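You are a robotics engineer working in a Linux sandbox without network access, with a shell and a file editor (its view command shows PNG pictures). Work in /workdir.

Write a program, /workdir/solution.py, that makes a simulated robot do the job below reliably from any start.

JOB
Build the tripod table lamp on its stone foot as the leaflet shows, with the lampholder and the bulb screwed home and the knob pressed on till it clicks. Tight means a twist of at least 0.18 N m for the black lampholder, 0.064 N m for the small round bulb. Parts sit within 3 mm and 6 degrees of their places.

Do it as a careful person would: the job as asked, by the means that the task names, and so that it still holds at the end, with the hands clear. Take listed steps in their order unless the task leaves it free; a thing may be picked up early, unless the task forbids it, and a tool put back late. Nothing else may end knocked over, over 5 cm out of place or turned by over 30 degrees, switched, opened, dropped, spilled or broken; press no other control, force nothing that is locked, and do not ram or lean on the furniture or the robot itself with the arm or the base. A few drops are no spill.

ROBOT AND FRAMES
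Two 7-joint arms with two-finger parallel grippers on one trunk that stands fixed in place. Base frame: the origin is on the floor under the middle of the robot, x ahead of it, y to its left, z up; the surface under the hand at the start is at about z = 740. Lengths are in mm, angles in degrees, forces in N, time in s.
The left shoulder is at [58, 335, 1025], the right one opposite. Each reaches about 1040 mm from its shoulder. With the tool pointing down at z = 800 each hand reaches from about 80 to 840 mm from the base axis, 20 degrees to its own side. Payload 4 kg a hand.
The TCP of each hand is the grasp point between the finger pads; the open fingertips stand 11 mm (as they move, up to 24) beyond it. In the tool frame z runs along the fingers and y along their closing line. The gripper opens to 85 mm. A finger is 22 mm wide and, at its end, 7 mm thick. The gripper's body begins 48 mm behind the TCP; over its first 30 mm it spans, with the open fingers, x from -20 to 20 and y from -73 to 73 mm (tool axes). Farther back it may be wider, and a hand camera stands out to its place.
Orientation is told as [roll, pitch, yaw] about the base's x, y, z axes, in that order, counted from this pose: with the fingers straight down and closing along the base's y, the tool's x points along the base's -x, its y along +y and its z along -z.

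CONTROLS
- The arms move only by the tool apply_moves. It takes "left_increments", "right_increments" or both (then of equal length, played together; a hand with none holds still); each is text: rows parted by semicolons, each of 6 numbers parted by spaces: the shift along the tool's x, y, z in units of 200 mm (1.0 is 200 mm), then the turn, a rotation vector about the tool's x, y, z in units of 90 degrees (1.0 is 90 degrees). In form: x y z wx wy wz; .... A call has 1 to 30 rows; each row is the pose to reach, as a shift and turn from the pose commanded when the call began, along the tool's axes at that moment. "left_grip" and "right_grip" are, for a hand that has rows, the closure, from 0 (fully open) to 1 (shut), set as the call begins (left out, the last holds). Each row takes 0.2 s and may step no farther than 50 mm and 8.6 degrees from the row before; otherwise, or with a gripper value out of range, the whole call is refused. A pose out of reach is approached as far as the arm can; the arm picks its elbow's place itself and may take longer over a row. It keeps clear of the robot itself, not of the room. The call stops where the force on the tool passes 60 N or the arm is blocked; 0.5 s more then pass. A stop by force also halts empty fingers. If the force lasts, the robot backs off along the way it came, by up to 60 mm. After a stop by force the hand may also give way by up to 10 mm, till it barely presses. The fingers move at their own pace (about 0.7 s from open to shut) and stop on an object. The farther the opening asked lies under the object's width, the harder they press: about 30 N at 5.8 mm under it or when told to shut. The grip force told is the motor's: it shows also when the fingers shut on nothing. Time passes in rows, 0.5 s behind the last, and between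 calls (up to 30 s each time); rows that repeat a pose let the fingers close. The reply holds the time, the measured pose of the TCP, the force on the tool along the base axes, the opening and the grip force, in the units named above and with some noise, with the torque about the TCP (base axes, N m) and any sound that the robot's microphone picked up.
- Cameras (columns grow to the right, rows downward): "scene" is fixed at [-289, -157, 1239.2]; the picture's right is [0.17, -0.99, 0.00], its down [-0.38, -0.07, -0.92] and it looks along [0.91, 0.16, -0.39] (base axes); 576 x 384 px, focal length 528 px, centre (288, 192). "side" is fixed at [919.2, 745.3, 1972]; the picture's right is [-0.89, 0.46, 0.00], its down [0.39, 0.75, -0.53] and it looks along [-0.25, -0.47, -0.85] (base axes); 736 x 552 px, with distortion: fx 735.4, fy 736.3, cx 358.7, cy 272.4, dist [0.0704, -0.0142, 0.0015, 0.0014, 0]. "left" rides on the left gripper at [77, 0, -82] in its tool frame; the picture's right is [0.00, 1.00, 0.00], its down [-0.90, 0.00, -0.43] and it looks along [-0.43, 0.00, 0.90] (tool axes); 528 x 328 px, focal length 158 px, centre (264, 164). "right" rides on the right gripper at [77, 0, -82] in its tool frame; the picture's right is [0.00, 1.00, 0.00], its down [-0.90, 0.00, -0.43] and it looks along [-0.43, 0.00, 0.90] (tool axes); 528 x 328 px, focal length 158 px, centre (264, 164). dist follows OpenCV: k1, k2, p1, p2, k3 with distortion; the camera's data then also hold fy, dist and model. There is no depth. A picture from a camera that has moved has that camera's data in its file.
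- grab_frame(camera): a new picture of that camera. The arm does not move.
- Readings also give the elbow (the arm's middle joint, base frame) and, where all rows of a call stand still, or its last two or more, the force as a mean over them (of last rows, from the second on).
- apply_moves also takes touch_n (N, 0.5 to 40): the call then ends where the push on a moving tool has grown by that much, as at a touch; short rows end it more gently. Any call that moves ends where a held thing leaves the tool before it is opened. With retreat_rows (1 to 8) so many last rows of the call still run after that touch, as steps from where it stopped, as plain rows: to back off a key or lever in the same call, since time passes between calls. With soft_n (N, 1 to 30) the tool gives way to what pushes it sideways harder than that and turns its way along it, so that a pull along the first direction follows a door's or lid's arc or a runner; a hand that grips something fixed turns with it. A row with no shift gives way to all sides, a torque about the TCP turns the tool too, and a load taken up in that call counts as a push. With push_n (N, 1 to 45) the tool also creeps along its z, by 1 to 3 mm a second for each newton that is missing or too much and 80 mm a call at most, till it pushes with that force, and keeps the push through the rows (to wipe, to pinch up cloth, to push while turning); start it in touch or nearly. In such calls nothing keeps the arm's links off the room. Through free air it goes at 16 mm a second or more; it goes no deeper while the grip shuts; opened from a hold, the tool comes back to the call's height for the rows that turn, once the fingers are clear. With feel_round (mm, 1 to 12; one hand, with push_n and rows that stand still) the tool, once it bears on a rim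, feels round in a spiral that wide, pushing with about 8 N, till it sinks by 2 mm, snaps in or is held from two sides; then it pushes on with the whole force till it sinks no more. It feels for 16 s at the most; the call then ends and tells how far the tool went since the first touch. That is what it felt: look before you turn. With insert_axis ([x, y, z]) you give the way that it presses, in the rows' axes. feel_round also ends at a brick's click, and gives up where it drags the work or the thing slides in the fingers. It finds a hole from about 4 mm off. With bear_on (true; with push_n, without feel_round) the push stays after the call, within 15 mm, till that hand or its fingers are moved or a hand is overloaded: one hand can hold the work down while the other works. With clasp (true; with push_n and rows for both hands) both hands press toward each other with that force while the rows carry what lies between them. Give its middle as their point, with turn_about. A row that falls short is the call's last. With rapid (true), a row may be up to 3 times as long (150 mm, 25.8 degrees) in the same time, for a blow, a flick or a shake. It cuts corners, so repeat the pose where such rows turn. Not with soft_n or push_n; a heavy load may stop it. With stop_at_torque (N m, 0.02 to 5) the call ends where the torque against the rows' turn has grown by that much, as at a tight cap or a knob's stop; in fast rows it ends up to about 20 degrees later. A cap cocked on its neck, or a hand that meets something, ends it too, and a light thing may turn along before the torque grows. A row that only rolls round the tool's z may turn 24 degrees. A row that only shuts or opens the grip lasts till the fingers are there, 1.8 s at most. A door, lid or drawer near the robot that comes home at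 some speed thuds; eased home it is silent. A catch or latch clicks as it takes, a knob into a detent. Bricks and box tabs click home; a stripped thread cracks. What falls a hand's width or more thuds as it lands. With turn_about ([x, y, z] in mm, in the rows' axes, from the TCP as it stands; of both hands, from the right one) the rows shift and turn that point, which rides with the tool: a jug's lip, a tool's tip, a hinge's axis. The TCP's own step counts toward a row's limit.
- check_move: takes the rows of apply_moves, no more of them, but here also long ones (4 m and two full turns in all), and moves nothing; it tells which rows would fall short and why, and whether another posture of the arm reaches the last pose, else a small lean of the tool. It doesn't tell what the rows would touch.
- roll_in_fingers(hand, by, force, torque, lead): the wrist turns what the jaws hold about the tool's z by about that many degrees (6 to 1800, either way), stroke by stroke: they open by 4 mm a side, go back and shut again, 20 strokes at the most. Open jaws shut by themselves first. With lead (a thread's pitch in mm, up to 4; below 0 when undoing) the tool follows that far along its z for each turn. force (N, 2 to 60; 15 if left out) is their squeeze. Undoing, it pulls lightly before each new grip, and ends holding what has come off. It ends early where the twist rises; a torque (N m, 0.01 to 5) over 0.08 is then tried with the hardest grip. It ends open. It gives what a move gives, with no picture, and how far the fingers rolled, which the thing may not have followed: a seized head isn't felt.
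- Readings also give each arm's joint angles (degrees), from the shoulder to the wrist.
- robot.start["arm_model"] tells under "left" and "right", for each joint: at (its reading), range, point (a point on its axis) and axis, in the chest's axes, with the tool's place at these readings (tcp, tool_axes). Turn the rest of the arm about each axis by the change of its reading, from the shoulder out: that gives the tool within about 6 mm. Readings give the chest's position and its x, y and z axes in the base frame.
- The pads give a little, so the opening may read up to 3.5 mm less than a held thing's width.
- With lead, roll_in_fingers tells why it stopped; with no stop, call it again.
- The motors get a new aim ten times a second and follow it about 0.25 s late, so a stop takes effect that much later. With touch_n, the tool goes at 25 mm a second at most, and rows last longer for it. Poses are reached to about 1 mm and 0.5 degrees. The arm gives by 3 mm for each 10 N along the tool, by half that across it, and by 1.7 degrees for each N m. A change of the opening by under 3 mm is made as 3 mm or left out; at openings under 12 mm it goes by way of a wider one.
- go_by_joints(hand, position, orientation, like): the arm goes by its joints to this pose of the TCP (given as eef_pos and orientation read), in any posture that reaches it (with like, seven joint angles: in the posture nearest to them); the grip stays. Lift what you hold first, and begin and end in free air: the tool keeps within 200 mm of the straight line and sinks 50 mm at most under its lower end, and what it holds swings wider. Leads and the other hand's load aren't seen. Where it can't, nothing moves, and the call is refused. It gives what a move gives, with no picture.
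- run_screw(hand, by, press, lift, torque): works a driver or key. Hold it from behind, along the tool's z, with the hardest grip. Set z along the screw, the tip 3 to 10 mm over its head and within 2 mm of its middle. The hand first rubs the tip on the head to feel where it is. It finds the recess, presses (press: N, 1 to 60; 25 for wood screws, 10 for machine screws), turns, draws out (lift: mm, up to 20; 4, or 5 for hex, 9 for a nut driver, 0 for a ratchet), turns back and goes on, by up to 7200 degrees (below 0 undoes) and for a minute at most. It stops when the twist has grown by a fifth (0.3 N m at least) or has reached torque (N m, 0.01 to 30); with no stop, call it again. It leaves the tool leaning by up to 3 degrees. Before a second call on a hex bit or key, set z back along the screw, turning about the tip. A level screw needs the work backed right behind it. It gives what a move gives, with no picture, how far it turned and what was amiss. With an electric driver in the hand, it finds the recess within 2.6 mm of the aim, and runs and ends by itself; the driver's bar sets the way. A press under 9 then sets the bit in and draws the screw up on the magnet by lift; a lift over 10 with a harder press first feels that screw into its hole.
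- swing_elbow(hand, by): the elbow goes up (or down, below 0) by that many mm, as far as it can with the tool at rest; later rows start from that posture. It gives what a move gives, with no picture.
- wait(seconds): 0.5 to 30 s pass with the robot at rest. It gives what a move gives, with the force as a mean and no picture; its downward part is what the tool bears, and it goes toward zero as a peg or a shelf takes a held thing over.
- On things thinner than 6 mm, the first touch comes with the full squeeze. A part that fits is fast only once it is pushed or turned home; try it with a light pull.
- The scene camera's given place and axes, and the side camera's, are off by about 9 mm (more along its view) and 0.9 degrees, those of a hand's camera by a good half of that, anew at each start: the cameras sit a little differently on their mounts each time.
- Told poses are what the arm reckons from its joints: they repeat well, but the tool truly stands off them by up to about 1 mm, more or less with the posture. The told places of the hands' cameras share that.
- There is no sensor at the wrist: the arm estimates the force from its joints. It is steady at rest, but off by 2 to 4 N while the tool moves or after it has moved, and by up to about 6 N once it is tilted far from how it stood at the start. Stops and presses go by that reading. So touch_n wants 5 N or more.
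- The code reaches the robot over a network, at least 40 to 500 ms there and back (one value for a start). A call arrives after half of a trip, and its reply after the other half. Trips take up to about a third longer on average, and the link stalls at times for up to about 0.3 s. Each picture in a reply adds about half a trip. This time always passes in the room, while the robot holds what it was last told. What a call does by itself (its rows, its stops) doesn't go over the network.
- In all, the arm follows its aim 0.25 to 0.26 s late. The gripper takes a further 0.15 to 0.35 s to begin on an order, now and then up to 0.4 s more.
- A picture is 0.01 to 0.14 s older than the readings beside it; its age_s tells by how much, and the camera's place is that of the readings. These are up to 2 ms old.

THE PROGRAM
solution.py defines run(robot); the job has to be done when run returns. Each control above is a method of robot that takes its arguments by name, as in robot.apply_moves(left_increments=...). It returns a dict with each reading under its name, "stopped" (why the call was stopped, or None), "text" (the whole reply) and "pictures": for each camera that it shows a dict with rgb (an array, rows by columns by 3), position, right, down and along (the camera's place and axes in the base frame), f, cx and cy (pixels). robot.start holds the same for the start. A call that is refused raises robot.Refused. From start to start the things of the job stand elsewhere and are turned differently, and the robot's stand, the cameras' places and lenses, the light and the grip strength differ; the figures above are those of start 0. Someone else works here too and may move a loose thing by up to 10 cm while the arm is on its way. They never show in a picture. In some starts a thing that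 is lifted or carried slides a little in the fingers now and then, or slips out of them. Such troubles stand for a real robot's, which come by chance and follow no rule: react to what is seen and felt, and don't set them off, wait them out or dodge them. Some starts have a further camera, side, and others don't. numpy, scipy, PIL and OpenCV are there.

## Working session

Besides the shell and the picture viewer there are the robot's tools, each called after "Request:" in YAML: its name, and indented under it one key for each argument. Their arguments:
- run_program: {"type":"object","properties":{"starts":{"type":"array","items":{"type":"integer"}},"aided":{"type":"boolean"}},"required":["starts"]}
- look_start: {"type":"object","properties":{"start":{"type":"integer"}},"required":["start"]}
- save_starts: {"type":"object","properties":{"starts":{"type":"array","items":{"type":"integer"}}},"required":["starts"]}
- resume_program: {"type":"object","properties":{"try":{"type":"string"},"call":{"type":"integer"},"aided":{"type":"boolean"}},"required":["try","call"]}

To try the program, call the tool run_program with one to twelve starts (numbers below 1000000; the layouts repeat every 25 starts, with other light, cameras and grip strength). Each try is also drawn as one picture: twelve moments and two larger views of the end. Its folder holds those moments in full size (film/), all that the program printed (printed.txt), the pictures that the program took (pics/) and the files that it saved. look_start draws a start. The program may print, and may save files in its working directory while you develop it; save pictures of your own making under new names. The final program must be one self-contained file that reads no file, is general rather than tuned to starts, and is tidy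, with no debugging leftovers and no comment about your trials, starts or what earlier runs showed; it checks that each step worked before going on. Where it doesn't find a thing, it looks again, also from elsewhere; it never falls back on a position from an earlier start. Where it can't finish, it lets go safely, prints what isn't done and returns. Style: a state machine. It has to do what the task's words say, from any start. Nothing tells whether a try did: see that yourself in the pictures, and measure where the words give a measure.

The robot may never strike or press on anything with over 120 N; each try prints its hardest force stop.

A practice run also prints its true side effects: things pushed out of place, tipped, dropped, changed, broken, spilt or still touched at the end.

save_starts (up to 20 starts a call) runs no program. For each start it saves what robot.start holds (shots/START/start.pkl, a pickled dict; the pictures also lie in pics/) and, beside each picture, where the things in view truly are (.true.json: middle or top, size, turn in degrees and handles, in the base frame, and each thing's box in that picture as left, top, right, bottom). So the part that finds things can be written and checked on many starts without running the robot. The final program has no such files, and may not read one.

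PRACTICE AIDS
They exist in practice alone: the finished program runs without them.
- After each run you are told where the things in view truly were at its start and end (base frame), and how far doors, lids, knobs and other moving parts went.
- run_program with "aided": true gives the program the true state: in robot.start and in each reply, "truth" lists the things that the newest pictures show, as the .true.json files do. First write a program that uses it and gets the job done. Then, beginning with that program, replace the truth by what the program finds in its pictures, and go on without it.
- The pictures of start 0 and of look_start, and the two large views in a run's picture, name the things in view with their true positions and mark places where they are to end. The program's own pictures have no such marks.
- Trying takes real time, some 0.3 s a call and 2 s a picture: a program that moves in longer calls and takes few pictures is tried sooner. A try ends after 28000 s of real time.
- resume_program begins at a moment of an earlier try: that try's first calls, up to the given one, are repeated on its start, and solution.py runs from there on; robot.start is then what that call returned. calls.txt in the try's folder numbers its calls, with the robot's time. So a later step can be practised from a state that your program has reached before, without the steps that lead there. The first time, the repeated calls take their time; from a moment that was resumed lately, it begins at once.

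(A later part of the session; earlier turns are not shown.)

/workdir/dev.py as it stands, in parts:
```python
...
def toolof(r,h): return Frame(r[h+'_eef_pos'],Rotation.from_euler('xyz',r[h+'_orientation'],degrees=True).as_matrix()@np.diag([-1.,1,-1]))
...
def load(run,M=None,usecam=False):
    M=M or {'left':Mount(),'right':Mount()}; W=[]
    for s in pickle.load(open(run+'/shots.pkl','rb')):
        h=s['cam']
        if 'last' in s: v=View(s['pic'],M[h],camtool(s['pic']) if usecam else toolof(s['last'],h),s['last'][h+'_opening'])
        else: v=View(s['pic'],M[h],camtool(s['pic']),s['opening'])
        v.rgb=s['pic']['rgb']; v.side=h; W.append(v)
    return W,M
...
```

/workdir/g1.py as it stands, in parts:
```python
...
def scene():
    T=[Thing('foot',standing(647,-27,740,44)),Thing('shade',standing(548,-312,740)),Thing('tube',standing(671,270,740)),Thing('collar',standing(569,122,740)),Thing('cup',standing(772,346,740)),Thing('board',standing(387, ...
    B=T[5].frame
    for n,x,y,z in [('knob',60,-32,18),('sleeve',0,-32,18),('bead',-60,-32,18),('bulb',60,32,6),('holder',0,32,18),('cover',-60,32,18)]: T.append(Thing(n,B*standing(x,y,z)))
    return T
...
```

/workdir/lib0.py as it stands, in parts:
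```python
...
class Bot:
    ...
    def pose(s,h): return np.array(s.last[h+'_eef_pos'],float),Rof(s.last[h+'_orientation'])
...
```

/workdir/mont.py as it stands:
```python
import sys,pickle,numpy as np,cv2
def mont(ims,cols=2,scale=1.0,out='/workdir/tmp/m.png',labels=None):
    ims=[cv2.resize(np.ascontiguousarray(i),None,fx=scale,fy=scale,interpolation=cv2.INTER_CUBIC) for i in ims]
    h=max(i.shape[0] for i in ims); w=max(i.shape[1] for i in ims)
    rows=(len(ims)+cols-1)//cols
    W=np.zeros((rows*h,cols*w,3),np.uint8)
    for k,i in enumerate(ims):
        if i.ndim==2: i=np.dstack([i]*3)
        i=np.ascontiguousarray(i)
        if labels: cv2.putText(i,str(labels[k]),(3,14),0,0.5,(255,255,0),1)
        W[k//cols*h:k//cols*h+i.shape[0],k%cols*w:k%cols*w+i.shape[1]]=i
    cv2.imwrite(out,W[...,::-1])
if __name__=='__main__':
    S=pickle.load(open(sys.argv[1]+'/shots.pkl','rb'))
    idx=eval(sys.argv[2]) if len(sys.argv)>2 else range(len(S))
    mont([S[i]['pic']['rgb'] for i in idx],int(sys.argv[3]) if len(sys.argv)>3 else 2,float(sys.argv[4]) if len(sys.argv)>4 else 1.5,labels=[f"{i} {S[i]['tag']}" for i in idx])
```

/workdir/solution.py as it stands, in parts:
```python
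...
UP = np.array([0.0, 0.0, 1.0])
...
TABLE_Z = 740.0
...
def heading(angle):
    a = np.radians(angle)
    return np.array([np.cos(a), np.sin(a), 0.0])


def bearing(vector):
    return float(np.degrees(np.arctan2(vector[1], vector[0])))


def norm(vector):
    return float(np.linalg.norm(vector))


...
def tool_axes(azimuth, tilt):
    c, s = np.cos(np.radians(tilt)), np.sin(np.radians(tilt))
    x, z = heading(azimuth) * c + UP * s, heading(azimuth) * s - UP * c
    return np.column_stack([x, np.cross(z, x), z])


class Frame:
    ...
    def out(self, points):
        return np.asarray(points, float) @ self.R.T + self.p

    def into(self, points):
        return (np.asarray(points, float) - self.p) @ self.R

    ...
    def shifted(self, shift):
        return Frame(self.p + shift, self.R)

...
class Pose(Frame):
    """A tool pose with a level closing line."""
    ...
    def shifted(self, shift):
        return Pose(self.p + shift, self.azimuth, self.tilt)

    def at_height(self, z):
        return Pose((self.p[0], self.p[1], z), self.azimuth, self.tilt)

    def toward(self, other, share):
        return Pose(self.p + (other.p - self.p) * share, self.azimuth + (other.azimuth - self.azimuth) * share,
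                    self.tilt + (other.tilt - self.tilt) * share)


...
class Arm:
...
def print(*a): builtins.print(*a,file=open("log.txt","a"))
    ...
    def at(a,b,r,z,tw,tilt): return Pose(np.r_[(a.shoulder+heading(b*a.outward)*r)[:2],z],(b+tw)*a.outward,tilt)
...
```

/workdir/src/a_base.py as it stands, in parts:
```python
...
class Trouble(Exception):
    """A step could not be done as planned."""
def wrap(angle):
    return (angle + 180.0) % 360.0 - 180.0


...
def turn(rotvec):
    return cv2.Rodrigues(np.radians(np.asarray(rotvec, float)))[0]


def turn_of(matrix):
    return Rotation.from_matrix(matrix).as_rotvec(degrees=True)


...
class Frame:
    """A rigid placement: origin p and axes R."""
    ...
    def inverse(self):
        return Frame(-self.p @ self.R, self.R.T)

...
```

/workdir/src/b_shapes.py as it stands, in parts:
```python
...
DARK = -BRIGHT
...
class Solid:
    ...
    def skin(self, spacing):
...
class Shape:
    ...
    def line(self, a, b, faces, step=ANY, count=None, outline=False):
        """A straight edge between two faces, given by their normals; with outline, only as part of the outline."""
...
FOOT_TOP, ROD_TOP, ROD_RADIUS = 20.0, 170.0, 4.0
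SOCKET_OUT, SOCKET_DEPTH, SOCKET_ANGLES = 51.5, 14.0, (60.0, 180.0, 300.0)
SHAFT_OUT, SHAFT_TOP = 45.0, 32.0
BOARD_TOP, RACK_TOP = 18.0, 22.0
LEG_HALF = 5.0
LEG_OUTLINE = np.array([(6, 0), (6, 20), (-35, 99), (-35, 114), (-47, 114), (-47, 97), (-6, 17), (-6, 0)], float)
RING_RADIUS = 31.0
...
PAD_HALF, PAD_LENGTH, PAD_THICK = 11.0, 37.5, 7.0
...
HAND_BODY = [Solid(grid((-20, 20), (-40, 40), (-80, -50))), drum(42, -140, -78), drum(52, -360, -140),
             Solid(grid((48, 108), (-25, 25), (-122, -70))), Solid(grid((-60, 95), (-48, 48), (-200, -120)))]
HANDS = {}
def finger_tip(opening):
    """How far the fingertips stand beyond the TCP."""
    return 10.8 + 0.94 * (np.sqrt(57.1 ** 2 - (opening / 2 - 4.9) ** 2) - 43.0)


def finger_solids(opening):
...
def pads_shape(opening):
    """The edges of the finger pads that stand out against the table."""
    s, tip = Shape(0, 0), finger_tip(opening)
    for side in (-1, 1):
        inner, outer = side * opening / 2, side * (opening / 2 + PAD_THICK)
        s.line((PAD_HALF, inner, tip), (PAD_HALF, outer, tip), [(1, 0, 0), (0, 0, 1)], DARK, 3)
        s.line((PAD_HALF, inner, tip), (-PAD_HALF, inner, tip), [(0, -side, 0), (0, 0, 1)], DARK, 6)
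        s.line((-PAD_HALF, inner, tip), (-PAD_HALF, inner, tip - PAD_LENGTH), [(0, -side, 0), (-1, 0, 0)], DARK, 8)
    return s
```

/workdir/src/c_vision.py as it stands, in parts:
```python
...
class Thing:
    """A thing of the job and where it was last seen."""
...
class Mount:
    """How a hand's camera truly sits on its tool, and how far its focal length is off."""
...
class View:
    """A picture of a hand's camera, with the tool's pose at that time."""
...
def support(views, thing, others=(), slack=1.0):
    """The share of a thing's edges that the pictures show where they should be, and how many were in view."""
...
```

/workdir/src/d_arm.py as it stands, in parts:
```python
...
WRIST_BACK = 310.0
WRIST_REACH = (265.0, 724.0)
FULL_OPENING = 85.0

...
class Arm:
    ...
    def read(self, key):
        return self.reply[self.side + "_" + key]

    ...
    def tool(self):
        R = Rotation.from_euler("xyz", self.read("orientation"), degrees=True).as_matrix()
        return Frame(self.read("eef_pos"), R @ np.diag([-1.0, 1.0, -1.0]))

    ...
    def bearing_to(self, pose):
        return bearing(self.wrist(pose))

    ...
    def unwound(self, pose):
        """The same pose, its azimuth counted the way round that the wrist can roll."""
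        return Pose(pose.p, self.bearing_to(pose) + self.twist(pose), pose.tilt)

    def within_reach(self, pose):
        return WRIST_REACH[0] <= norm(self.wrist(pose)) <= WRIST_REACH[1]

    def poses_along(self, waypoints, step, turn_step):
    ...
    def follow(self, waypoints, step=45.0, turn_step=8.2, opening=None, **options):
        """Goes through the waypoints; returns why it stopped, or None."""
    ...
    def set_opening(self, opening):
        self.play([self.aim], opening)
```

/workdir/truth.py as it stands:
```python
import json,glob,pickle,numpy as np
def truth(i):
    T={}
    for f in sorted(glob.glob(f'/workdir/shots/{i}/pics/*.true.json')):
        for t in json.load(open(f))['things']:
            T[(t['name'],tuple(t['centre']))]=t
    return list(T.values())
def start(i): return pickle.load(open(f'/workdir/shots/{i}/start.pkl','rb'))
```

```bash
cd /workdir && python3 - <<'EOF'
import re
s=open('src/b_shapes.py').read()
s=s.replace("SHAFT_OUT, SHAFT_TOP = 45.0, 32.0","SHAFT_OUT, SHAFT_TOP = 46.0, 34.0")
s=s.replace("""        s.line((PAD_HALF, inner, tip), (PAD_HALF, outer, tip), [(1, 0, 0), (0, 0, 1)], DARK, 3)
""","")
s=s.replace("inner, outer = side * opening / 2, side * (opening / 2 + PAD_THICK)","inner = side * opening / 2")
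s=s.replace("np.array([(6, 0), (6, 20), (-35, 99), (-35, 114), (-47, 114), (-47, 97), (-6, 17), (-6, 0)], float)","np.array([(6, 0), (6, 18), (-35, 99), (-35, 114), (-47, 114), (-47, 98), (-6, 17), (-6, 0)], float)")
s+='''

def hand_solids(opening):
    return finger_solids(opening) + HAND_BODY


def hand_skin(opening):
    key = ("skin", int(round(opening / 5)) * 5)
    if key not in HANDS:
        HANDS[key] = np.vstack([s.skin(8) for s in finger_solids(key[1])] + [s.skin(18) for s in HAND_BODY])
    return HANDS[key]
'''
open('src/b_shapes.py','w').write(s)

s=open('src/d_arm.py').read()
s=s.replace("WRIST_REACH = (265.0, 724.0)\n","UPPER_ARM, FOREARM = 420.8, 314.4\nWRIST_REACH = (255.0, 730.0)\n")
s=s.replace('''    def within_reach(self, pose):
        return WRIST_REACH[0] <= norm(self.wrist(pose)) <= WRIST_REACH[1]
''','''    def ease(self, pose):
        """How far inside its reach and its joints' ranges the arm is at this pose, in about mm."""
        wrist = self.wrist(pose)
        span = norm(wrist)
        corner = np.arccos(np.clip((span ** 2 + FOREARM ** 2 - UPPER_ARM ** 2) / (2 * span * FOREARM), -1, 1))
        slope = np.arcsin(wrist[2] / span) - corner
        forearm = heading(bearing(wrist)) * np.cos(slope) + UP * np.sin(slope)
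        bend = np.degrees(np.arccos(np.clip(forearm @ pose.R[:, 2], -1, 1)))
        return min(WRIST_REACH[1] - span, span - WRIST_REACH[0], 3 * (114 - bend), 3 * (bend - 8), 2 * (155 - abs(self.twist(pose))),
                   norm(wrist[:2]) - 130, 3 * (115 - abs(bearing(wrist))), wrist[1] * self.outward + 620)

    def polar(self, pose):
        """A pose told by its wrist's bearing and distance, the TCP's height, the twist and the tilt."""
        return np.array([self.bearing_to(pose), norm(self.wrist(pose)[:2]), pose.p[2], pose.azimuth - self.bearing_to(pose), pose.tilt])

    def from_polar(self, polar):
        """The pose told that way, drawn in as far as needed to be in reach."""
        way, distance, z, twist, tilt = polar
        back = tool_axes(way + twist, tilt)[:, 2] * WRIST_BACK
        rise = z - back[2] - self.shoulder[2]
        limits = np.sqrt(np.maximum((np.array(WRIST_REACH) + (3, -3)) ** 2 - rise ** 2, 0))
        return Pose(self.shoulder + heading(way) * np.clip(distance, *limits) + back, way + twist, tilt).at_height(z)
''')
open('src/d_arm.py','w').write(s)
EOF
cat > src/e_scene.py <<'EOF'


# ---------------------------------------------------------------- the scene

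CELL = 4.0
MAP_CORNER, MAP_SIZE = np.array([-400.0, -1200.0]), np.array([480, 600])
TRAVEL_MARGIN = 12.0
TRAVEL_FLOOR = TABLE_Z + ROD_TOP + 30


class Scene:
    """The things on the table, and which of them have been put on the foot."""

    def __init__(self):
        self.things = {}
        self.fitted = {}

    def __getitem__(self, name):
        return self.things[name]

    def add(self, thing):
        self.things[thing.name] = thing
        return thing

    def standing(self, without=()):
        """All things but those named; what sits on the foot goes with it."""
        for name, frame in self.fitted.items():
            self.things[name].frame = self.things["foot"].frame * frame
        return [thing for name, thing in self.things.items() if name not in without]

    def cloud(self, without=()):
        return np.vstack([np.zeros((0, 3))] + [thing.cloud for thing in self.standing(without)])


class Heights:
    """The tops of all things as a map, grown by a margin."""

    def __init__(self, cloud, margin=TRAVEL_MARGIN):
        tops = np.full(MAP_SIZE, TABLE_Z, np.float32)
        np.maximum.at(tops, self.cells(cloud), cloud[:, 2])
        size = 2 * int(np.ceil(margin / CELL)) + 1
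        self.tops = cv2.dilate(tops, cv2.getStructuringElement(cv2.MORPH_ELLIPSE, (size, size))) + margin

    @staticmethod
    def cells(points):
        return tuple(((points[:, :2] - MAP_CORNER) / CELL).astype(int).clip(0, MAP_SIZE - 1).T)

    def lift(self, pose, skin):
        """How much higher the hand and its load must be to pass over everything."""
        points = pose.out(skin)
        return float((self.tops[self.cells(points)] - points[:, 2]).max())

    def above(self, pose, skin):
        return pose.shifted(UP * max(0.0, self.lift(pose, skin)))


def clearance(pose, opening, cloud, cap=15.0):
    """The gap between the hand and the nearest of these points."""
    local = pose.into(cloud)
    local = local[(np.abs(local[:, 0] - 24) < 84 + cap) & (np.abs(local[:, 1]) < 75 + cap) & (local[:, 2] < 25 + cap)]
    gap = cap
    for solid in hand_solids(opening):
        low, high = solid.corners.min(axis=0) - cap, solid.corners.max(axis=0) + cap
        near = local[np.all((local > low) & (local < high), axis=1)]
        if len(near):
            gap = min(gap, float(solid.distance(near).min()))
    return gap


def routes(arm, start, goal, skin):
    """Ways from one pose to another, each as a rise, a crossing and a descent; the roomier ones first."""
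    a, b = arm.polar(start), arm.polar(goal)
    extent = max(norm(goal.p - start.p), 3 * abs(b[3] - a[3]), 5 * abs(b[4] - a[4]), 10 * abs(b[0] - a[0]))
    shares = np.linspace(0, 1, int(extent / 14) + 2)
    level = max(a[2], b[2])
    floor = TRAVEL_FLOOR - min(((pose.out(skin) - pose.p)[:, 2].min() for pose in (start, goal)))
    near = norm(goal.p - start.p) < 130
    if near:
        yield [], [start.toward(goal, share) for share in shares[1:]], []
    first = level if near else max(level, floor)
    for z in list(first + np.arange(0, 200, 30)) + list(np.arange(first - 30, level - 1, -30)):
        for bow in (0, -70, 70, -150):
            crossing = [arm.from_polar(np.r_[(a + (b - a) * s)[:2] + (0, bow * np.sin(np.pi * s)), z, (a + (b - a) * s)[3:]]) for s in shares]
            rise = [arm.from_polar(np.r_[a[:2], h, a[3:]]) for h in np.arange(z, a[2] + 3, -14)[::-1]]
            descent = [arm.from_polar(np.r_[b[:2], h, b[3:]]) for h in np.arange(z - 14, b[2] + 3, -14)]
            yield rise, crossing[1:], descent + [goal]


def find_route(arm, start, goal, skin, heights):
    """The first way that is in reach and clear of everything, or None."""
    least = min(0.0, arm.ease(start), arm.ease(goal)) - 1
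    for route in routes(arm, start, goal, skin):
        if all(arm.ease(pose) >= least and heights.lift(pose, skin) < 2 for leg in route for pose in leg):
            return route
    return None
EOF
cat > build.py <<'EOF'
import glob,sys,re
final='final' in sys.argv
extra=[a for a in sys.argv[1:] if a.endswith('.py')]
src=''.join(open(f).read() for f in sorted(glob.glob('/workdir/src/*.py')))
if final:
    src=''.join(l for l in src.splitlines(True) if not l.rstrip().endswith('#dbg'))
else:
    src+='\n'+open('/workdir/hooks.py').read()
    for e in extra: src+='\n'+open(e).read()
compile(src,'s','exec')
open('/workdir/solution.py','w').write(src)
print(len(src.splitlines()),'lines')
EOF
```

```text
(no output)
```

```bash
cd /workdir && cat > src/f_hands.py <<'EOF'


# ---------------------------------------------------------------- grips

TILTS = {25: 0, 15: 2, 35: 3, 0: 6, 45: 8, 55: 14, -15: 16}
ROUND = np.arange(0, 360, 15)
LEG_HEAD = np.array([-41.0, 0, 106.0])


class Part:
    """How a part is held: its width there, the height of the pads' lowest corner on it, and how far above that they bear."""

    def __init__(self, width, low, bearing_at, seat, spins=ROUND, tilts=TILTS, slack=16.0):
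        self.width, self.low, self.bearing_at, self.seat = width, low, bearing_at, seat
        self.spins, self.tilts, self.wide = spins, tilts, min(FULL_OPENING, width + slack)

    def grips(self):
        """The ways to hold it, as (cost, the tool in the part's frame)."""
        for tilt, cost in self.tilts.items():
            side, t = (1 if tilt >= 0 else -1), np.radians(abs(tilt))
            ahead = (PAD_HALF - 0.1 * abs(tilt) - self.bearing_at * np.sin(t)) / np.cos(t)
            R = tool_axes(0, tilt)
            grip = Frame(np.array([-side * ahead, 0, self.low]) - R @ (-side * PAD_HALF, 0, finger_tip(self.width)), R)
            for half_turn in (0, 180)[:1 if self.spins is ROUND else 2]:
                yield cost, standing(0, 0, 0, half_turn) * grip


class Leg(Part):
    def grips(self):
        for lean, cost in ((15, 0), (7, 1), (25, 1), (0, 3), (35, 5), (-10, 8), (-20, 12)):
            for x, z, extra in ((-26, 84, 0), (-31, 93, 2), (-35, 103, 5)):
                for azimuth, tilt, more in ((0, -lean, 0), (180, lean, 0)):
                    R = tool_axes(azimuth, tilt)
                    yield cost + extra + more, Frame(np.array([x, 0, z]) - R[:, 2] * (finger_tip(self.width) - 11), R)


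PARTS = {
    "knob": Part(22, 4, 7, 20.5, tilts={15: 0, 25: 2, 35: 6}),
    "leg": Leg(10, 0, 0, FOOT_TOP - SOCKET_DEPTH, spins=(0,), slack=10),
    "collar": Part(41, 2.5, 8, 110),
    "bead": Part(26, 2.5, 6, 126),
    "sleeve": Part(15, 3, 8, 142),
    "cup": Part(62, 2, 6, 158),
    "holder": Part(26, 17, 9, 161, tilts={0: 0}),
    "cover": Part(33, 15, 10, 161),
    "bulb": Part(40, 36, 11, 175, tilts={0: 0}),
    "tube": Part(56, 66, 14, 161, slack=22),
    "shade": Part(62, 83, 10, 161, spins=(0, 120, 240), slack=18),
}


def part_of(name):
    return PARTS[name.split()[0]]


def levelled(frame, pivot=(0, 0, 0)):
    """The nearest pose with a level closing line that leaves this point of the tool where it is."""
    pose = Pose(frame.p, bearing(frame.R[:, 1]) + 90, np.degrees(np.arctan2(frame.R[2, 0], -frame.R[2, 2])))
    return pose.shifted(frame.out(pivot) - pose.out(pivot))


def spun(frame, angle):
    return frame * standing(0, 0, 0, angle)


def merit(arm, frames, opening, cloud):
    """How good a row of tool poses is for this arm, or None if it won't do; the first of them is the deepest."""
    poses = [levelled(frame) for frame in frames]
    ease = min(arm.ease(pose) for pose in poses)
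    if ease < 0:
        return None
    room = clearance(poses[0], opening, cloud)
    for a, b in zip(poses, poses[1:]):
        if room < 0.5:
            break
        steps = int(norm(b.p - a.p) / 14) + 1
        room = min([room] + [clearance(a.shifted((b.p - a.p) * (i + 1) / steps), opening, cloud) for i in range(steps)])
    if room < 0.5:
        return None
    return -14 * np.exp(-ease / 18) - 20 * np.exp(-room / 3) - abs(arm.twist(poses[0])) / 60


class Hand(Arm):
    """An arm with its camera and what it holds."""

    def __init__(self, robot, side):
        super().__init__(robot, side)
        self.mount = Mount()
        self.load, self.hold = None, None

    @property
    def skin(self):
        points = hand_skin(self.opening)
        return np.vstack([points, self.hold.out(self.load.shape.cloud)]) if self.load else points

    def rest(self, seconds=0.5):
        self.reply = self.robot.wait(seconds=seconds)

    def look(self):
        self.rest()
        if self.load:
            self.load.frame = self.tool * self.hold
        picture = self.robot.grab_frame(camera=self.side)["pictures"][self.side]
        keep(self, picture)  #dbg
        return View(picture, self.mount, self.tool, self.opening)

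    def pose_for(self, frame):
        """The tool pose that puts the load at this frame."""
        return self.near(levelled(frame * self.hold.inverse(), self.hold.p))

    def near(self, pose):
        return Pose(pose.p, self.aim.azimuth + wrap(pose.azimuth - self.aim.azimuth), pose.tilt)

    def parked(self):
        return self.from_polar((50 * self.outward, 340, 1100, 0, 0))
EOF
cat > hooks.py <<'EOF'
import pickle,time,builtins,os,sys,traceback
np.set_printoptions(precision=2,suppress=True,linewidth=170)
SHOTS=[]; T0=time.time(); TAG=['']
def log(*a):
    builtins.print('[%d|%d]'%(time.time()-T0,len(SHOTS)),*[('%.2f'%x if isinstance(x,float) else x) for x in a],file=open('log.txt','a'))
def keep(hand,picture):
    SHOTS.append(dict(tag=TAG[0],cam=hand.side,pic=picture,last={k:v for k,v in hand.reply.items() if k not in('pictures','text','truth')},mount=hand.mount.offset.copy(),known=hand.mount.known))
def dump():
    pickle.dump(SHOTS,open('shots.pkl','wb'))
def note(hand,what=''):
    r=hand.reply; snd=[l for l in r['text'].splitlines() if 'sound' in l.lower() or 'heard' in l.lower()]
    log(what,hand.side,'p',hand.tool.p,'d',hand.tool.p-hand.aim.p,'F',hand.force,'op',hand.opening,'g',hand.read('gripper_force'),'stop',r['stopped'],snd)
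def scene_from_truth(truth):
    S=Scene(); legs=[]
    by={}
    for t in truth:
        n=t['name']; k=next((k for k in('foot','rack','board','collar','bead','cup','tube','shade','holder','bulb','knob','cover','neck') if k in n),None)
        if n=='oak lamp leg' or k is None: continue
        k={'neck':'sleeve'}.get(k,k)
        S.add(Thing(k,standing(*t['centre'][:2],t['foot_top_z'][0],t['yaw']-(90 if k=='foot' else 0))))
    for i in range(3):
        S.add(Thing('leg %d'%i,S['rack'].frame*Frame((20,42*(i-1),6.5),turn((0,-3,0)))))
    return S
EOF
python3 - <<'EOF'
import json
print(open('/workdir/runs/006_start2/calls.txt').read()[:1500])
EOF
```

```text
1 3.5 s apply_moves
2 5.8 s apply_moves
3 8.2 s apply_moves
4 9.2 s apply_moves
5 10.1 s apply_moves
6 10.9 s apply_moves
7 11.8 s apply_moves
8 12.6 s apply_moves
9 13.5 s apply_moves
10 14.3 s apply_moves
11 15.2 s apply_moves
12 16.0 s apply_moves
13 16.8 s apply_moves
14 17.7 s apply_moves
15 18.5 s apply_moves
16 19.4 s apply_moves
17 20.2 s apply_moves
18 21.1 s apply_moves
19 21.9 s apply_moves
20 22.7 s apply_moves
21 23.6 s apply_moves
22 24.4 s apply_moves
23 25.3 s apply_moves
24 26.1 s apply_moves
25 28.8 s wait
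26 30.8 s apply_moves
27 30.9 s grab_frame
28 37.6 s apply_moves
29 39.2 s apply_moves
30 39.4 s grab_frame
31 45.3 s apply_moves
32 46.9 s apply_moves
33 47.1 s grab_frame
34 52.2 s apply_moves
35 53.8 s apply_moves
36 54.0 s grab_frame
37 59.7 s apply_moves
38 61.3 s apply_moves
39 61.5 s grab_frame
40 68.2 s apply_moves
41 70.0 s apply_moves
42 70.2 s grab_frame
43 76.9 s apply_moves
44 79.0 s apply_moves
45 81.0 s apply_moves
46 82.1 s apply_moves
47 82.2 s grab_frame
48 84.3 s apply_moves
49 85.8 s apply_moves
50 85.9 s grab_frame
51 90.2 s apply_moves
52 92.2 s apply_moves
53 94.4 s apply_moves
54 95.5 s apply_moves
55 95.6 s grab_frame
56 95.8 s check_move
```

```bash
cd /workdir && cat > src/g_bench.py <<'EOF'


# ---------------------------------------------------------------- moving and measuring

def thinned(start, poses, step, turn_step):
    """Leaves out the poses that rows of this length can skip."""
    kept, last = [], start
    for pose, following in zip(poses, poses[1:]):
        if norm(following.p - last.p) > step or np.hypot(following.azimuth - last.azimuth, following.tilt - last.tilt) > turn_step:
            kept.append(pose)
            last = pose
    return kept + poses[-1:]


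class Bench:
    """The two hands and the scene they work in."""

    def __init__(self, robot):
        self.robot = robot
        self.hands = [Hand(robot, "left"), Hand(robot, "right")]
        self.scene = Scene()
        self.busy = list(self.hands)

    def obstacles(self, hand):
        return self.scene.cloud([hand.load.name] if hand.load else [])

    def move(self, hand, *waypoints, **options):
        stopped = hand.follow([hand.near(pose) for pose in waypoints], **options)
        if stopped:
            raise Trouble("the %s hand was stopped: %s" % (hand.side, stopped))

    def cross(self, hand, goal, step=45.0):
        """Goes over everything to the lowest free place above the goal."""
        heights, skin = Heights(self.obstacles(hand)), hand.skin
        start, end = heights.above(hand.aim, skin), heights.above(hand.unwound(goal), skin)
        start, end = (heights.above(hand.from_polar(hand.polar(pose)), skin) if hand.ease(pose) < 0 else pose for pose in (start, end))
        route = find_route(hand, start, end, skin, heights)
        if route is None:
            raise Trouble("the %s hand has no free way" % hand.side)
        for stretch in ([start] * (norm(start.p - hand.aim.p) > 1) + route[0], route[1], route[2]):
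            if stretch and hand.follow(thinned(hand.aim, stretch, step, step / 5.5), step, step / 5.5):
                raise Trouble("the %s hand was stopped on its way: %s" % (hand.side, hand.reply["stopped"]))

    def travel(self, hand, goal, step=45.0):
        for other in self.busy:
            if other is not hand:
                self.cross(other, other.parked())
        self.busy = [hand]
        self.cross(hand, goal, step)

    def look_down(self, hand, point, azimuth, tilt, distance):
        """A picture with the camera straight above this point, or as near to that as is free."""
        pose = Pose(np.asarray(point, float) + UP * distance - tool_axes(azimuth, tilt) @ CAMERA_MOUNT.p, azimuth, tilt)
        self.travel(hand, pose)
        return hand.look()

    def plan(self, name, targets, hands=None):
        """Chooses the hand, the grip, and the part's turn where it is taken and where it is put."""
        thing, part = self.scene[name], part_of(name)
        cloud = self.scene.cloud([name])
        best = None
        for cost, grip in sorted(part.grips(), key=lambda way: way[0]):
            if best and -cost - 1 < best[0]:
                break
            for hand in hands or self.hands:
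                def scored(paths):
                    merits = [(merit(hand, [frame * grip for frame in path], part.wide, cloud), path) for path in paths]
                    return max(((m, path) for m, path in merits if m is not None), key=lambda entry: entry[0], default=None)
                take = scored([spun(thing.frame, spin).shifted(UP * z) for z in (0, 35)] for spin in part.spins)
                put = take and scored([spun(frame, spin) for frame in path] for path in targets for spin in part.spins)
                if put and (not best or take[0] + put[0] - cost > best[0]):
                    best = (take[0] + put[0] - cost, hand, grip, take[1][0].yaw - thing.frame.yaw, put[1])
        if not best:
            raise Trouble("no grip on the %s is in reach and clear" % name)
        return best[1:]
EOF
cat > x1.py <<'EOF'
def paths_for(B,name):
    F=B.scene['foot'].frame; P=part_of(name)
    if name=='knob': return [[F*standing(SHAFT_OUT,0,z) for z in (P.seat,SHAFT_TOP+25)]]
    if name.startswith('leg'):
        return [[F*standing(0,0,0,a)*standing(SOCKET_OUT+x,0,z) for x,z in((0,P.seat),(0,FOOT_TOP+6),(16,FOOT_TOP+20))] for a in SOCKET_ANGLES if a not in USED]
    top={'cover':195,'bulb':195,'tube':243,'shade':254}.get(name,ROD_TOP)
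    return [[F*standing(0,0,z) for z in (P.seat,top+14)]]
USED=[]
def calibrate(B,h):
    F=B.scene['foot']; V=[]; TAG[0]='cal'
    for nm,tw,tilt,d,off in(('foot',-80,25,300,0),('foot',0,30,300,0),('foot',80,25,300,0),('board',70,0,200,0),('board',-70,10,200,0),('board',0,25,200,0)):
        p=B.scene[nm].frame.p; b=bearing(p-h.shoulder)
        V.append(B.look_down(h,p,b+tw,tilt,d))
    T=[t for t in B.scene.standing() if not t.name.startswith('leg') and t.name not in('knob','holder','cup')]
    fr={t:(30,30,1,0,0,30 if t.name in('foot','board','rack') else 0) for t in T}
    fit(V,fr,(5,3,2),B.scene.standing(),mounts=[h.mount]); h.mount.known=True
    fit(V,fr,(2,1.5,1.5),B.scene.standing(),mounts=[h.mount]); log('mount',h.side,h.mount.offset)
    for t in T: log(t.name,t.frame.p,t.frame.yaw,support(V,t,T))
def pick(B,name,h,grip,spin):
    t=B.scene[name]; P=part_of(name); TAG[0]='pick '+name
    g=levelled(spun(t.frame,spin)*grip)
    if abs(h.opening-P.wide)>3: h.set_opening(P.wide)
    leg=name.startswith('leg')
    V=[B.look_down(h,t.frame.out(LEG_HEAD) if leg else t.frame.p+UP*t.shape.height,g.azimuth,g.tilt,150)]
    B.travel(h,g.shifted(UP*25)); V.append(h.look())
    p0=t.frame.p.copy()
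    if leg: fit(V,{t:(2,2,.5,1,2,2)},(3,2,1.5,1.5),B.scene.standing(),axes=t.frame.R)
    else: fit(V,{t:(30,30,.7,0,0,0)},(4,2,1.5,1.5),B.scene.standing())
    log(name,'seen',t.frame.p,t.frame.p-p0,turn_of(standing(0,0,0,-t.frame.yaw).R@t.frame.R),support(V,t,B.scene.standing()))
    g=levelled(spun(t.frame,spin)*grip)
    B.move(h,g.shifted(UP*20)); B.move(h,g,g,step=8); note(h,'at grip'); h.look()
    h.set_opening(0); h.look(); note(h,'shut')
    t.frame=spun(t.frame,spin); h.load=t; h.hold=h.tool.inverse()*t.frame; h.hold.p[1]=0
    B.move(h,h.aim.shifted(UP*25),step=6); note(h,'lifted'); held(B,h)
def held(B,h):
    v=h.look(); t=h.load; f0=t.frame
    fit([v],{t:(2,.3,1,.2,2,0)},(3,2,1.5),[],axes=h.tool.R)
    log('held',(t.frame.p-f0.p)@h.tool.R,turn_of(h.tool.R.T@t.frame.R@f0.R.T@h.tool.R),support([v],t))
    return v
def aim_at(B,name,h,path):
    F=B.scene['foot']; TAG[0]='put '+name; rel=[F.frame.inverse()*f for f in path]
    g=h.pose_for(path[-1])
    V=[B.look_down(h,F.frame.p+UP*ROD_TOP if name in('collar','bead','sleeve','cup','holder') else path[0].p,g.azimuth,g.tilt,150)]
    B.travel(h,g); V.append(held(B,h)); p0=F.frame.p.copy(); y0=F.frame.yaw
    fit(V,{F:(30,30,1,0,0,30)},(3,2,1.5,1.5),B.scene.standing())
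    log('foot',F.frame.p,F.frame.p-p0,F.frame.yaw-y0,support(V,F,B.scene.standing()))
    return [F.frame*r for r in rel]
def height(B,h): return (h.tool*h.hold).p[2]-B.scene['foot'].frame.p[2]
def lower(B,h,frame,touch=6,step=2.0):
    g=h.pose_for(frame); s=h.follow([g],step=step,touch_n=touch); note(h,'lower %.1f'%height(B,h)); return s
def release(B,h,name,frame):
    h.set_opening(part_of(name).wide if not name.startswith('leg') else 17); note(h,'open')
    B.scene.fitted[name]=B.scene['foot'].frame.inverse()*frame; h.load=None; h.look()
def run(robot):
    B=Bench(robot); B.scene=scene_from_truth(robot.start['truth']); h=B.hands[HAND]
    try: job(B,h)
    except Exception: log(traceback.format_exc())
    dump()
EOF
cat > x2.py <<'EOF'
HAND=1
def job(B,h):
    calibrate(B,h)
    for name in ('knob','leg 0'):
        h,grip,spin,path=B.plan(name,paths_for(B,name),[h]); g=levelled(grip); log('plan',name,g.p,g.azimuth,g.tilt,spin,path[0].yaw)
        pick(B,name,h,grip,spin)
        path=aim_at(B,name,h,path)
        top=(SHAFT_TOP if name=='knob' else FOOT_TOP)+B.scene['foot'].frame.p[2]
        B.move(h,h.pose_for(path[0].shifted(UP*(top+4-path[0].p[2]))),step=10); held(B,h)
        lower(B,h,path[0].shifted(-UP*5),step=1.5); held(B,h)
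        if name=='knob':
            lower(B,h,path[0].shifted(-UP*12),30,1.5); log(h.reply['text']); held(B,h)
        release(B,h,name,path[0])
        B.move(h,h.aim.shifted(UP*25),step=8); h.look()
        B.move(h,h.pose_for(path[-1]) if h.load else h.aim.shifted(UP*5)); h.look()
EOF
python3 build.py x1.py x2.py
```

```text
1175 lines
```

Request:
run_program:
  starts: [9]
  aided: true

```text
start 9: the program ran to its end; ended at 46 s after 24 calls; force stops 0; side effects: none; picture: runs/009_start9/film.png
truly, at the start (base frame, mm): stone lamp foot middle [641.0, -141.0, 825.0], turned 95.0 degrees; oak lamp leg middle [563.0, 107.0, 804.0], turned -157.0 degrees; oak lamp leg middle [579.0, 69.0, 804.0], turned -157.0 degrees; oak lamp leg middle [595.0, 30.0, 804.0], turned -157.0 degrees; brass leg collar middle [813.0, -47.0, 748.0], turned 53.0 degrees; walnut bead middle [350.0, -61.0, 766.0], turned -133.0 degrees; brass neck sleeve middle [309.0, -105.0, 766.0], turned -133.0 degrees; brass lamp cup middle [650.0, 247.0, 746.0], turned 12.0 degrees; cream cover sleeve middle [397.0, -104.0, 774.0], turned -133.0 degrees; opal diffuser tube middle [773.0, 69.0, 786.0], turned 82.0 degrees; navy lampshade middle [469.0, -283.0, 787.0], turned -24.0 degrees; black lampholder middle [356.0, -148.0, 775.0], turned -133.0 degrees; small round bulb middle [315.0, -192.0, 779.0], turned -133.0 degrees; black dimmer knob middle [268.0, -149.0, 766.0], turned -133.0 degrees; leg rack middle [577.0, 67.0, 751.0], turned -157.0 degrees; lamp fittings board middle [332.0, -127.0, 753.0], turned -133.0 degrees
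truly, at the end (base frame, mm): stone lamp foot middle [641.0, -141.0, 825.0], turned 95.0 degrees; oak lamp leg middle [563.0, 107.0, 804.0], turned -157.0 degrees; oak lamp leg middle [579.0, 69.0, 804.0], turned -157.0 degrees; oak lamp leg middle [595.0, 30.0, 804.0], turned -157.0 degrees; brass leg collar middle [813.0, -47.0, 748.0], turned 53.0 degrees; walnut bead middle [350.0, -61.0, 766.0], turned -133.0 degrees; brass neck sleeve middle [309.0, -105.0, 766.0], turned -133.0 degrees; brass lamp cup middle [650.0, 247.0, 746.0], turned 12.0 degrees; cream cover sleeve middle [397.0, -104.0, 774.0], turned -133.0 degrees; opal diffuser tube middle [773.0, 69.0, 786.0], turned 82.0 degrees; navy lampshade middle [469.0, -283.0, 787.0], turned -24.0 degrees; black lampholder middle [356.0, -148.0, 775.0], turned -133.0 degrees; small round bulb middle [315.0, -192.0, 779.0], turned -133.0 degrees; black dimmer knob middle [268.0, -149.0, 766.0], turned -133.0 degrees; lamp fittings board middle [332.0, -127.0, 753.0], turned -133.0 degrees; leg rack middle [577.0, 67.0, 751.0], turned -157.0 degrees
```

```bash
cd /workdir && cat runs/009_start9/log.txt
```

```text
[19|5] Traceback (most recent call last):
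  File "solution.py", line 1157, in run
    try: job(B,h)
         ~~~^^^^^
  File "solution.py", line 1163, in job
    calibrate(B,h)
    ~~~~~~~~~^^^^^
  File "solution.py", line 1114, in calibrate
    V.append(B.look_down(h,p,b+tw,tilt,d))
             ~~~~~~~~~~~^^^^^^^^^^^^^^^^^
  File "solution.py", line 1055, in look_down
    self.travel(hand, pose)
    ~~~~~~~~~~~^^^^^^^^^^^^
  File "solution.py", line 1050, in travel
    self.cross(hand, goal, step)
    ~~~~~~~~~~^^^^^^^^^^^^^^^^^^
  File "solution.py", line 1040, in cross
    raise Trouble("the %s hand has no free way" % hand.side)
<run_path>.Trouble: the right hand has no free way
```

```bash
cd /workdir && cat > mock.py <<'EOF'
from dev import *
import copy
exec(open('/workdir/hooks.py').read())
def log(*a): print(*[('%.2f'%x if isinstance(x,float) else x) for x in a])
class Fake:
    def __init__(s,i):
        s.start=start(i); s.r=dict(s.start); s.r['stopped']=None; s.n=0
    def apply_moves(s,**k):
        s.r=dict(s.r)
        for h in('left','right'):
            if h+'_increments' in k:
                rows=np.array([[float(x) for x in r.split()] for r in k[h+'_increments'].split(';')]); s.n+=len(rows)
                f=toolof(s.r,h)*Frame(rows[-1,:3]*200,turn(rows[-1,3:]*90))
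                s.r[h+'_eef_pos']=f.p; s.r[h+'_orientation']=Rotation.from_matrix(f.R@np.diag([-1.,1,-1])).as_euler('xyz',degrees=True)
            if h+'_grip' in k: s.r[h+'_opening']=85*(1-k[h+'_grip'])
        return s.r
    def wait(s,**k): return s.r
    def grab_frame(s,camera): return s.start
    def check_move(s,**k): return {'text':'ok'}
def full_truth(i):
    T=truth(i)
    return T
import dev
dev.log=log; dev.keep=lambda *a:None
EOF
cat > g4.py <<'EOF'
from mock import *
B=Bench(Fake(9)); B.scene=scene_from_truth(truth(9)); h=B.hands[1]
for nm,tw,tilt,d,off in(('foot',-80,25,300,0),('foot',0,30,300,0),('foot',80,25,300,0),('board',70,0,200,0),('board',-70,10,200,0),('board',0,25,200,0)):
    p=B.scene[nm].frame.p; b=bearing(p-h.shoulder)
    pose = Pose(p + UP * d - tool_axes(b+tw, tilt) @ CAMERA_MOUNT.p, b+tw, tilt)
    print(h.polar(pose),h.ease(pose),h.ease(h.from_polar(h.polar(pose))))
    try: B.look_down(h,p,b+tw,tilt,d)
    except Trouble as e:
        print(e); H=Heights(B.scene.cloud())
        s=H.above(h.aim,h.skin); e=H.above(h.from_polar(h.polar(pose)),h.skin); print(h.polar(s),h.polar(e))
        for k,r in enumerate(routes(h,s,e,h.skin)):
            print(k,min(h.ease(p) for l in r for p in l),max(H.lift(p,h.skin) for l in r for p in l))
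            if k>8: break
EOF
python3 g4.py
```

```text
[ 33.84 609.38 933.59 -95.6   25.  ] 91.73449719775692 91.73449719775692
[ 18.25 434.89 930.92  -0.    30.  ] 37.68785389070078 37.68785389070078
[  2.65 609.38 933.59  95.6   25.  ] 91.73449719775681 91.73449719775692
[ 24.06 326.56 858.5   82.8    0.  ] 85.21686002353825 85.21686002353825
[ 56.43 324.   846.37 -89.57  10.  ] 77.86764425003646 77.86764425003646
[ 36.86 178.43 833.59  -0.    25.  ] -55.22796256398692 2.2242817082647157
the right hand has no free way
[ 56.43 324.   846.37 -89.57  10.  ] [ 36.86 241.85 833.59   0.    25.  ]
0 -3.2683551254467345 -15.180671088812574
1 -12.06277737689711 -10.97832008195735
2 -9.80725607160305 -8.50965636351168
3 -14.627484974392951 -15.180671088812574
4 -9.80725607160305 -8.50965636351168
5 -21.633626289974174 -15.180671088812574
6 -21.633626289974174 -15.180671088812574
7 -21.633626289974174 -15.180671088812574
8 -21.633626289974174 -15.180671088812574
9 -23.27875621015039 -15.180671088812574
```

```bash
cd /workdir && python3 - <<'EOF'
s=open('src/d_arm.py').read()
a=s.index('        forearm = heading(bearing(wrist))'); b=s.index('    def polar(self')
s=s[:a]+'''        forearm = heading(bearing(wrist)) * np.cos(slope) + UP * np.sin(slope)
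        x, y, z = pose.R.T
        hinge = np.cross(z, forearm)
        bend = np.degrees(np.arccos(np.clip(forearm @ z, -1, 1)))
        bend_down = np.degrees(np.arctan2(hinge @ heading(bearing(wrist) - 90), forearm @ z))
        roll = np.degrees(np.arctan2(hinge @ x, hinge @ y))
        return min(WRIST_REACH[1] - span, span - WRIST_REACH[0], 3 * (114 - bend), 3 * (bend_down - 5),
                   2 * (158 - max(abs(roll), abs(self.twist(pose)))), norm(wrist[:2]) - 130, 3 * (115 - abs(bearing(wrist))),
                   wrist[1] * self.outward + 620)

'''+s[b:]
open('src/d_arm.py','w').write(s)
s=open('src/e_scene.py').read()
a=s.index("        for bow in (0, -70"); b=s.index("            rise = ")
s=s[:a]+'''        for bow, upright in ((0, 0), (-70, 0), (70, 0), (0, 1), (-150, 0)):
            way = a + (b - a) * shares[:, None]
            way[:, 1] += bow * np.sin(np.pi * shares)
            way[:, 2] = z
            way[:, 4] *= 1 - upright * np.sin(np.pi * shares)
            crossing = [arm.from_polar(polar) for polar in way]
'''+s[b:]
open('src/e_scene.py','w').write(s)
s=open('x1.py').read()
s=s.replace("('board',0,25,200,0)","('board',0,0,200,0)")
open('x1.py','w').write(s)
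s=open('hooks.py').read()
s=s.replace("'stop',r['stopped'],snd)","'stop',r['stopped'],snd,'J',np.round(hand.read('joint angles')).astype(int),'ease %.0f tw %.0f'%(hand.ease(hand.aim),hand.twist(hand.aim)))")
open('hooks.py','w').write(s)
EOF
sed -i "s/('board',0,25,200,0)/('board',0,0,200,0)/" g4.py; python3 g4.py; python3 build.py x1.py x2.py
```

```text
[ 33.84 609.38 933.59 -95.6   25.  ] 91.73449719775692 91.73449719775692
[ 18.25 434.89 930.92  -0.    30.  ] 46.68785389070083 46.68785389070083
[  2.65 609.38 933.59  95.6   25.  ] 91.73449719775681 91.73449719775692
[ 24.06 326.56 858.5   82.8    0.  ] 94.21686002353825 94.21686002353825
[ 56.43 324.   846.37 -89.57  10.  ] 82.86038660449302 82.86038660449302
[ 36.86 267.78 858.5    0.     0.  ] 48.94841459061473 48.94841459061473
1184 lines
```

Request:
run_program:
  starts: [9]
  aided: true

```text
start 9: the program ran to its end; ended at 98 s after 65 calls; force stops 0; side effects: none; picture: runs/010_start9/film.png
truly, at the start (base frame, mm): stone lamp foot middle [641.0, -141.0, 825.0], turned 95.0 degrees; oak lamp leg middle [563.0, 107.0, 804.0], turned -157.0 degrees; oak lamp leg middle [579.0, 69.0, 804.0], turned -157.0 degrees; oak lamp leg middle [595.0, 30.0, 804.0], turned -157.0 degrees; brass leg collar middle [813.0, -47.0, 748.0], turned 53.0 degrees; walnut bead middle [350.0, -61.0, 766.0], turned -133.0 degrees; brass neck sleeve middle [309.0, -105.0, 766.0], turned -133.0 degrees; brass lamp cup middle [650.0, 247.0, 746.0], turned 12.0 degrees; cream cover sleeve middle [397.0, -104.0, 774.0], turned -133.0 degrees; opal diffuser tube middle [773.0, 69.0, 786.0], turned 82.0 degrees; navy lampshade middle [469.0, -283.0, 787.0], turned -24.0 degrees; black lampholder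 middle [356.0, -148.0, 775.0], turned -133.0 degrees; small round bulb middle [315.0, -192.0, 779.0], turned -133.0 degrees; black dimmer knob middle [268.0, -149.0, 766.0], turned -133.0 degrees; leg rack middle [577.0, 67.0, 751.0], turned -157.0 degrees; lamp fittings board middle [332.0, -127.0, 753.0], turned -133.0 degrees
truly, at the end (base frame, mm): stone lamp foot middle [641.0, -141.0, 825.0], turned 95.0 degrees; oak lamp leg middle [563.0, 107.0, 804.0], turned -157.0 degrees; oak lamp leg middle [579.0, 69.0, 804.0], turned -157.0 degrees; oak lamp leg middle [595.0, 30.0, 804.0], turned -157.0 degrees; brass leg collar middle [813.0, -47.0, 748.0], turned 53.0 degrees; walnut bead middle [350.0, -61.0, 766.0], turned -133.0 degrees; brass neck sleeve middle [309.0, -105.0, 766.0], turned -133.0 degrees; brass lamp cup middle [650.0, 247.0, 746.0], turned 12.0 degrees; cream cover sleeve middle [397.0, -104.0, 774.0], turned -133.0 degrees; opal diffuser tube middle [773.0, 69.0, 786.0], turned 82.0 degrees; navy lampshade middle [469.0, -283.0, 787.0], turned -24.0 degrees; black lampholder middle [356.0, -148.0, 775.0], turned -133.0 degrees; small round bulb middle [315.0, -192.0, 779.0], turned -133.0 degrees; black dimmer knob middle [698.0, -131.0, 773.0], turned -45.0 degrees; lamp leaflet middle [880.0, -275.0, 873.0], turned -149.0 degrees; leg rack middle [577.0, 67.0, 751.0], turned -157.0 degrees
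```

```bash
cd /workdir && cat runs/010_start9/log.txt
```

```text
[24|6] mount right [ 0.36  2.39  4.36 -0.37 -0.17  0.05  1.46]
[24|6] foot [ 642.4  -142.35  740.  ] 5.86 (0.5652139335725366, 328)
[24|6] collar [814.05 -47.87 741.21] 53.00 (0.6830845113900992, 195)
[24|6] bead [346.34 -63.35 754.24] -133.00 (0.3161187540160285, 144)
[24|6] sleeve [ 309.69 -108.66  751.39] -133.00 (0.3990939127497312, 119)
[24|6] cover [ 396.04 -103.91  759.06] -133.00 (0.572109034019604, 228)
[24|6] tube [769.84  64.72 738.8 ] 82.00 (0.3556166814073754, 269)
[24|6] shade [ 469.05 -282.01  733.76] -24.00 (0.19103286796641128, 214)
[24|6] bulb [ 314.08 -193.26  747.65] -133.00 (0.3686395194795397, 144)
[24|6] rack [577.54  67.3  741.36] -157.08 (0.6262435752566498, 101)
[24|6] board [ 332.5  -125.13  739.21] -132.59 (0.5384234780531664, 130)
[24|6] plan knob [-3.48  0.   29.78] 0.00 15.00 90.00 125.86
[28|8] knob seen [ 269.01 -152.33  759.44] [ 1.01 -3.33  1.44] [0. 0. 0.] (0.9201528630358107, 47)
[29|8] at grip right p [ 267.  -149.5  789.1] d [ 0.53  0.46 -0.12] F [-0.2 -0.4 -0.3] op 38.30 g 0.00 stop None [] J [  45   30  -16  137   54   28 -154] ease 35 tw -101
[32|10] shut right p [ 267.1 -149.5  789.2] d [ 0.63  0.46 -0.02] F [-0.2 -0.4 -0.3] op 22.00 g 38.50 stop None [] J [  45   30  -16  137   54   28 -154] ease 35 tw -101
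[33|10] lifted right p [ 266.9 -150.1  814.9] d [ 0.43 -0.14  0.68] F [-1.4 -1.3 -0.7] op 22.00 g 37.60 stop None [] J [  41   26  -21  136   47   33 -146] ease 41 tw -101
[34|11] held [-0.03 -0.08 -0.12] [-0.01 -0.2  -0.  ] (0.39031698002534754, 17)
[42|13] held [-0.2   0.12 -0.24] [ 0.01 -0.   -0.  ] (0.3695776827195112, 17)
[42|13] foot [ 641.03 -137.54  742.74] [-1.37  4.8   2.74] -0.54 (0.7554502891620416, 191)
[45|14] held [ 0.29 -0.06  0.01] [-0.   -0.29  0.  ] (0.4124416744007784, 17)
[47|14] lower 31.6 right p [ 689.  -136.   804.1] d [0. 0. 0.] F [-1.6  0.1 -0.4] op 22.00 g 37.70 stop stopped in row 9 (right hand): the force on the tool changed by as much as was asked; the commanded pose now lies on the row's line, as far along as the tool got [] J [ -3  76 -60  39  43  85  97] ease 34 tw 114
[48|15] held [-1.28  0.3  -0.2 ] [ 0.02  0.81 -0.  ] (0.4117647058823529, 17)
[51|15] lower 24.5 right p [ 689.7 -136.1  797. ] d [0. 0. 0.] F [-6.7 -2.8 21.3] op 22.00 g 37.70 stop None [] J [ -3  76 -60  39  43  84  97] ease 34 tw 114
[51|15] t: 92.3
left_eef_pos: [277.8, 595.6, 1100.3]
left_orientation: [-0.2, -0.1, -129.9]
left_wrist_force: [-3.3, 2.6, -1.9]
left_torque: [-0.31, -0.5, 0.15]
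left_opening: 85.1
left_gripper_force: 0.0
left_joint angles: [-36.4, 4.1, 15.6, 92.4, -0.9, 83.8, 1.9]
left_elbow: [82.0, 353.2, 1443.8]
right_eef_pos: [689.7, -136.1, 797.0]
right_orientation: [0.3, 14.9, -54.6]
right_wrist_force: [-6.7, -2.8, 21.3]
right_torque: [-0.32, 0.2, 0.08]
right_opening: 22.0
right_gripper_force: 37.7
right_joint angles: [-3.3, 76.3, -59.6, 39.1, 42.6, 84.1, 97.1]
right_elbow: [465.9, -362.1, 1130.0]
right joints allow a turn about the tool's z of: [290.0, -80.0]
chest position: [-0.5, -0.1, 1024.9]
chest axes: [[1.0, 0.0, 0.0006], [0.0, 1.0, 0.0], [-0.0006, 0.0, 1.0]]
[52|16] held [-0.09 -0.2  -0.22] [-0.01  0.04  0.  ] (0.33724361307480755, 17)
[53|16] open right p [ 689.7 -136.   796.9] d [ 0.   0.1 -0.1] F [-0.9  0.5 -0.5] op 38.00 g 0.10 stop None [] J [ -3  76 -59  39  42  84  97] ease 34 tw 114
[55|17] Traceback (most recent call last):
  File "solution.py", line 1166, in run
    try: job(B,h)
         ~~~^^^^^
  File "solution.py", line 1183, in job
    B.move(h,h.aim.shifted(UP*25),step=8); h.look()
    ~~~~~~^^^^^^^^^^^^^^^^^^^^^^^^^^^^^^^
  File "solution.py", line 1040, in move
    raise Trouble("the %s hand was stopped: %s" % (hand.side, stopped))
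<run_path>.Trouble: the right hand was stopped: fell short
```

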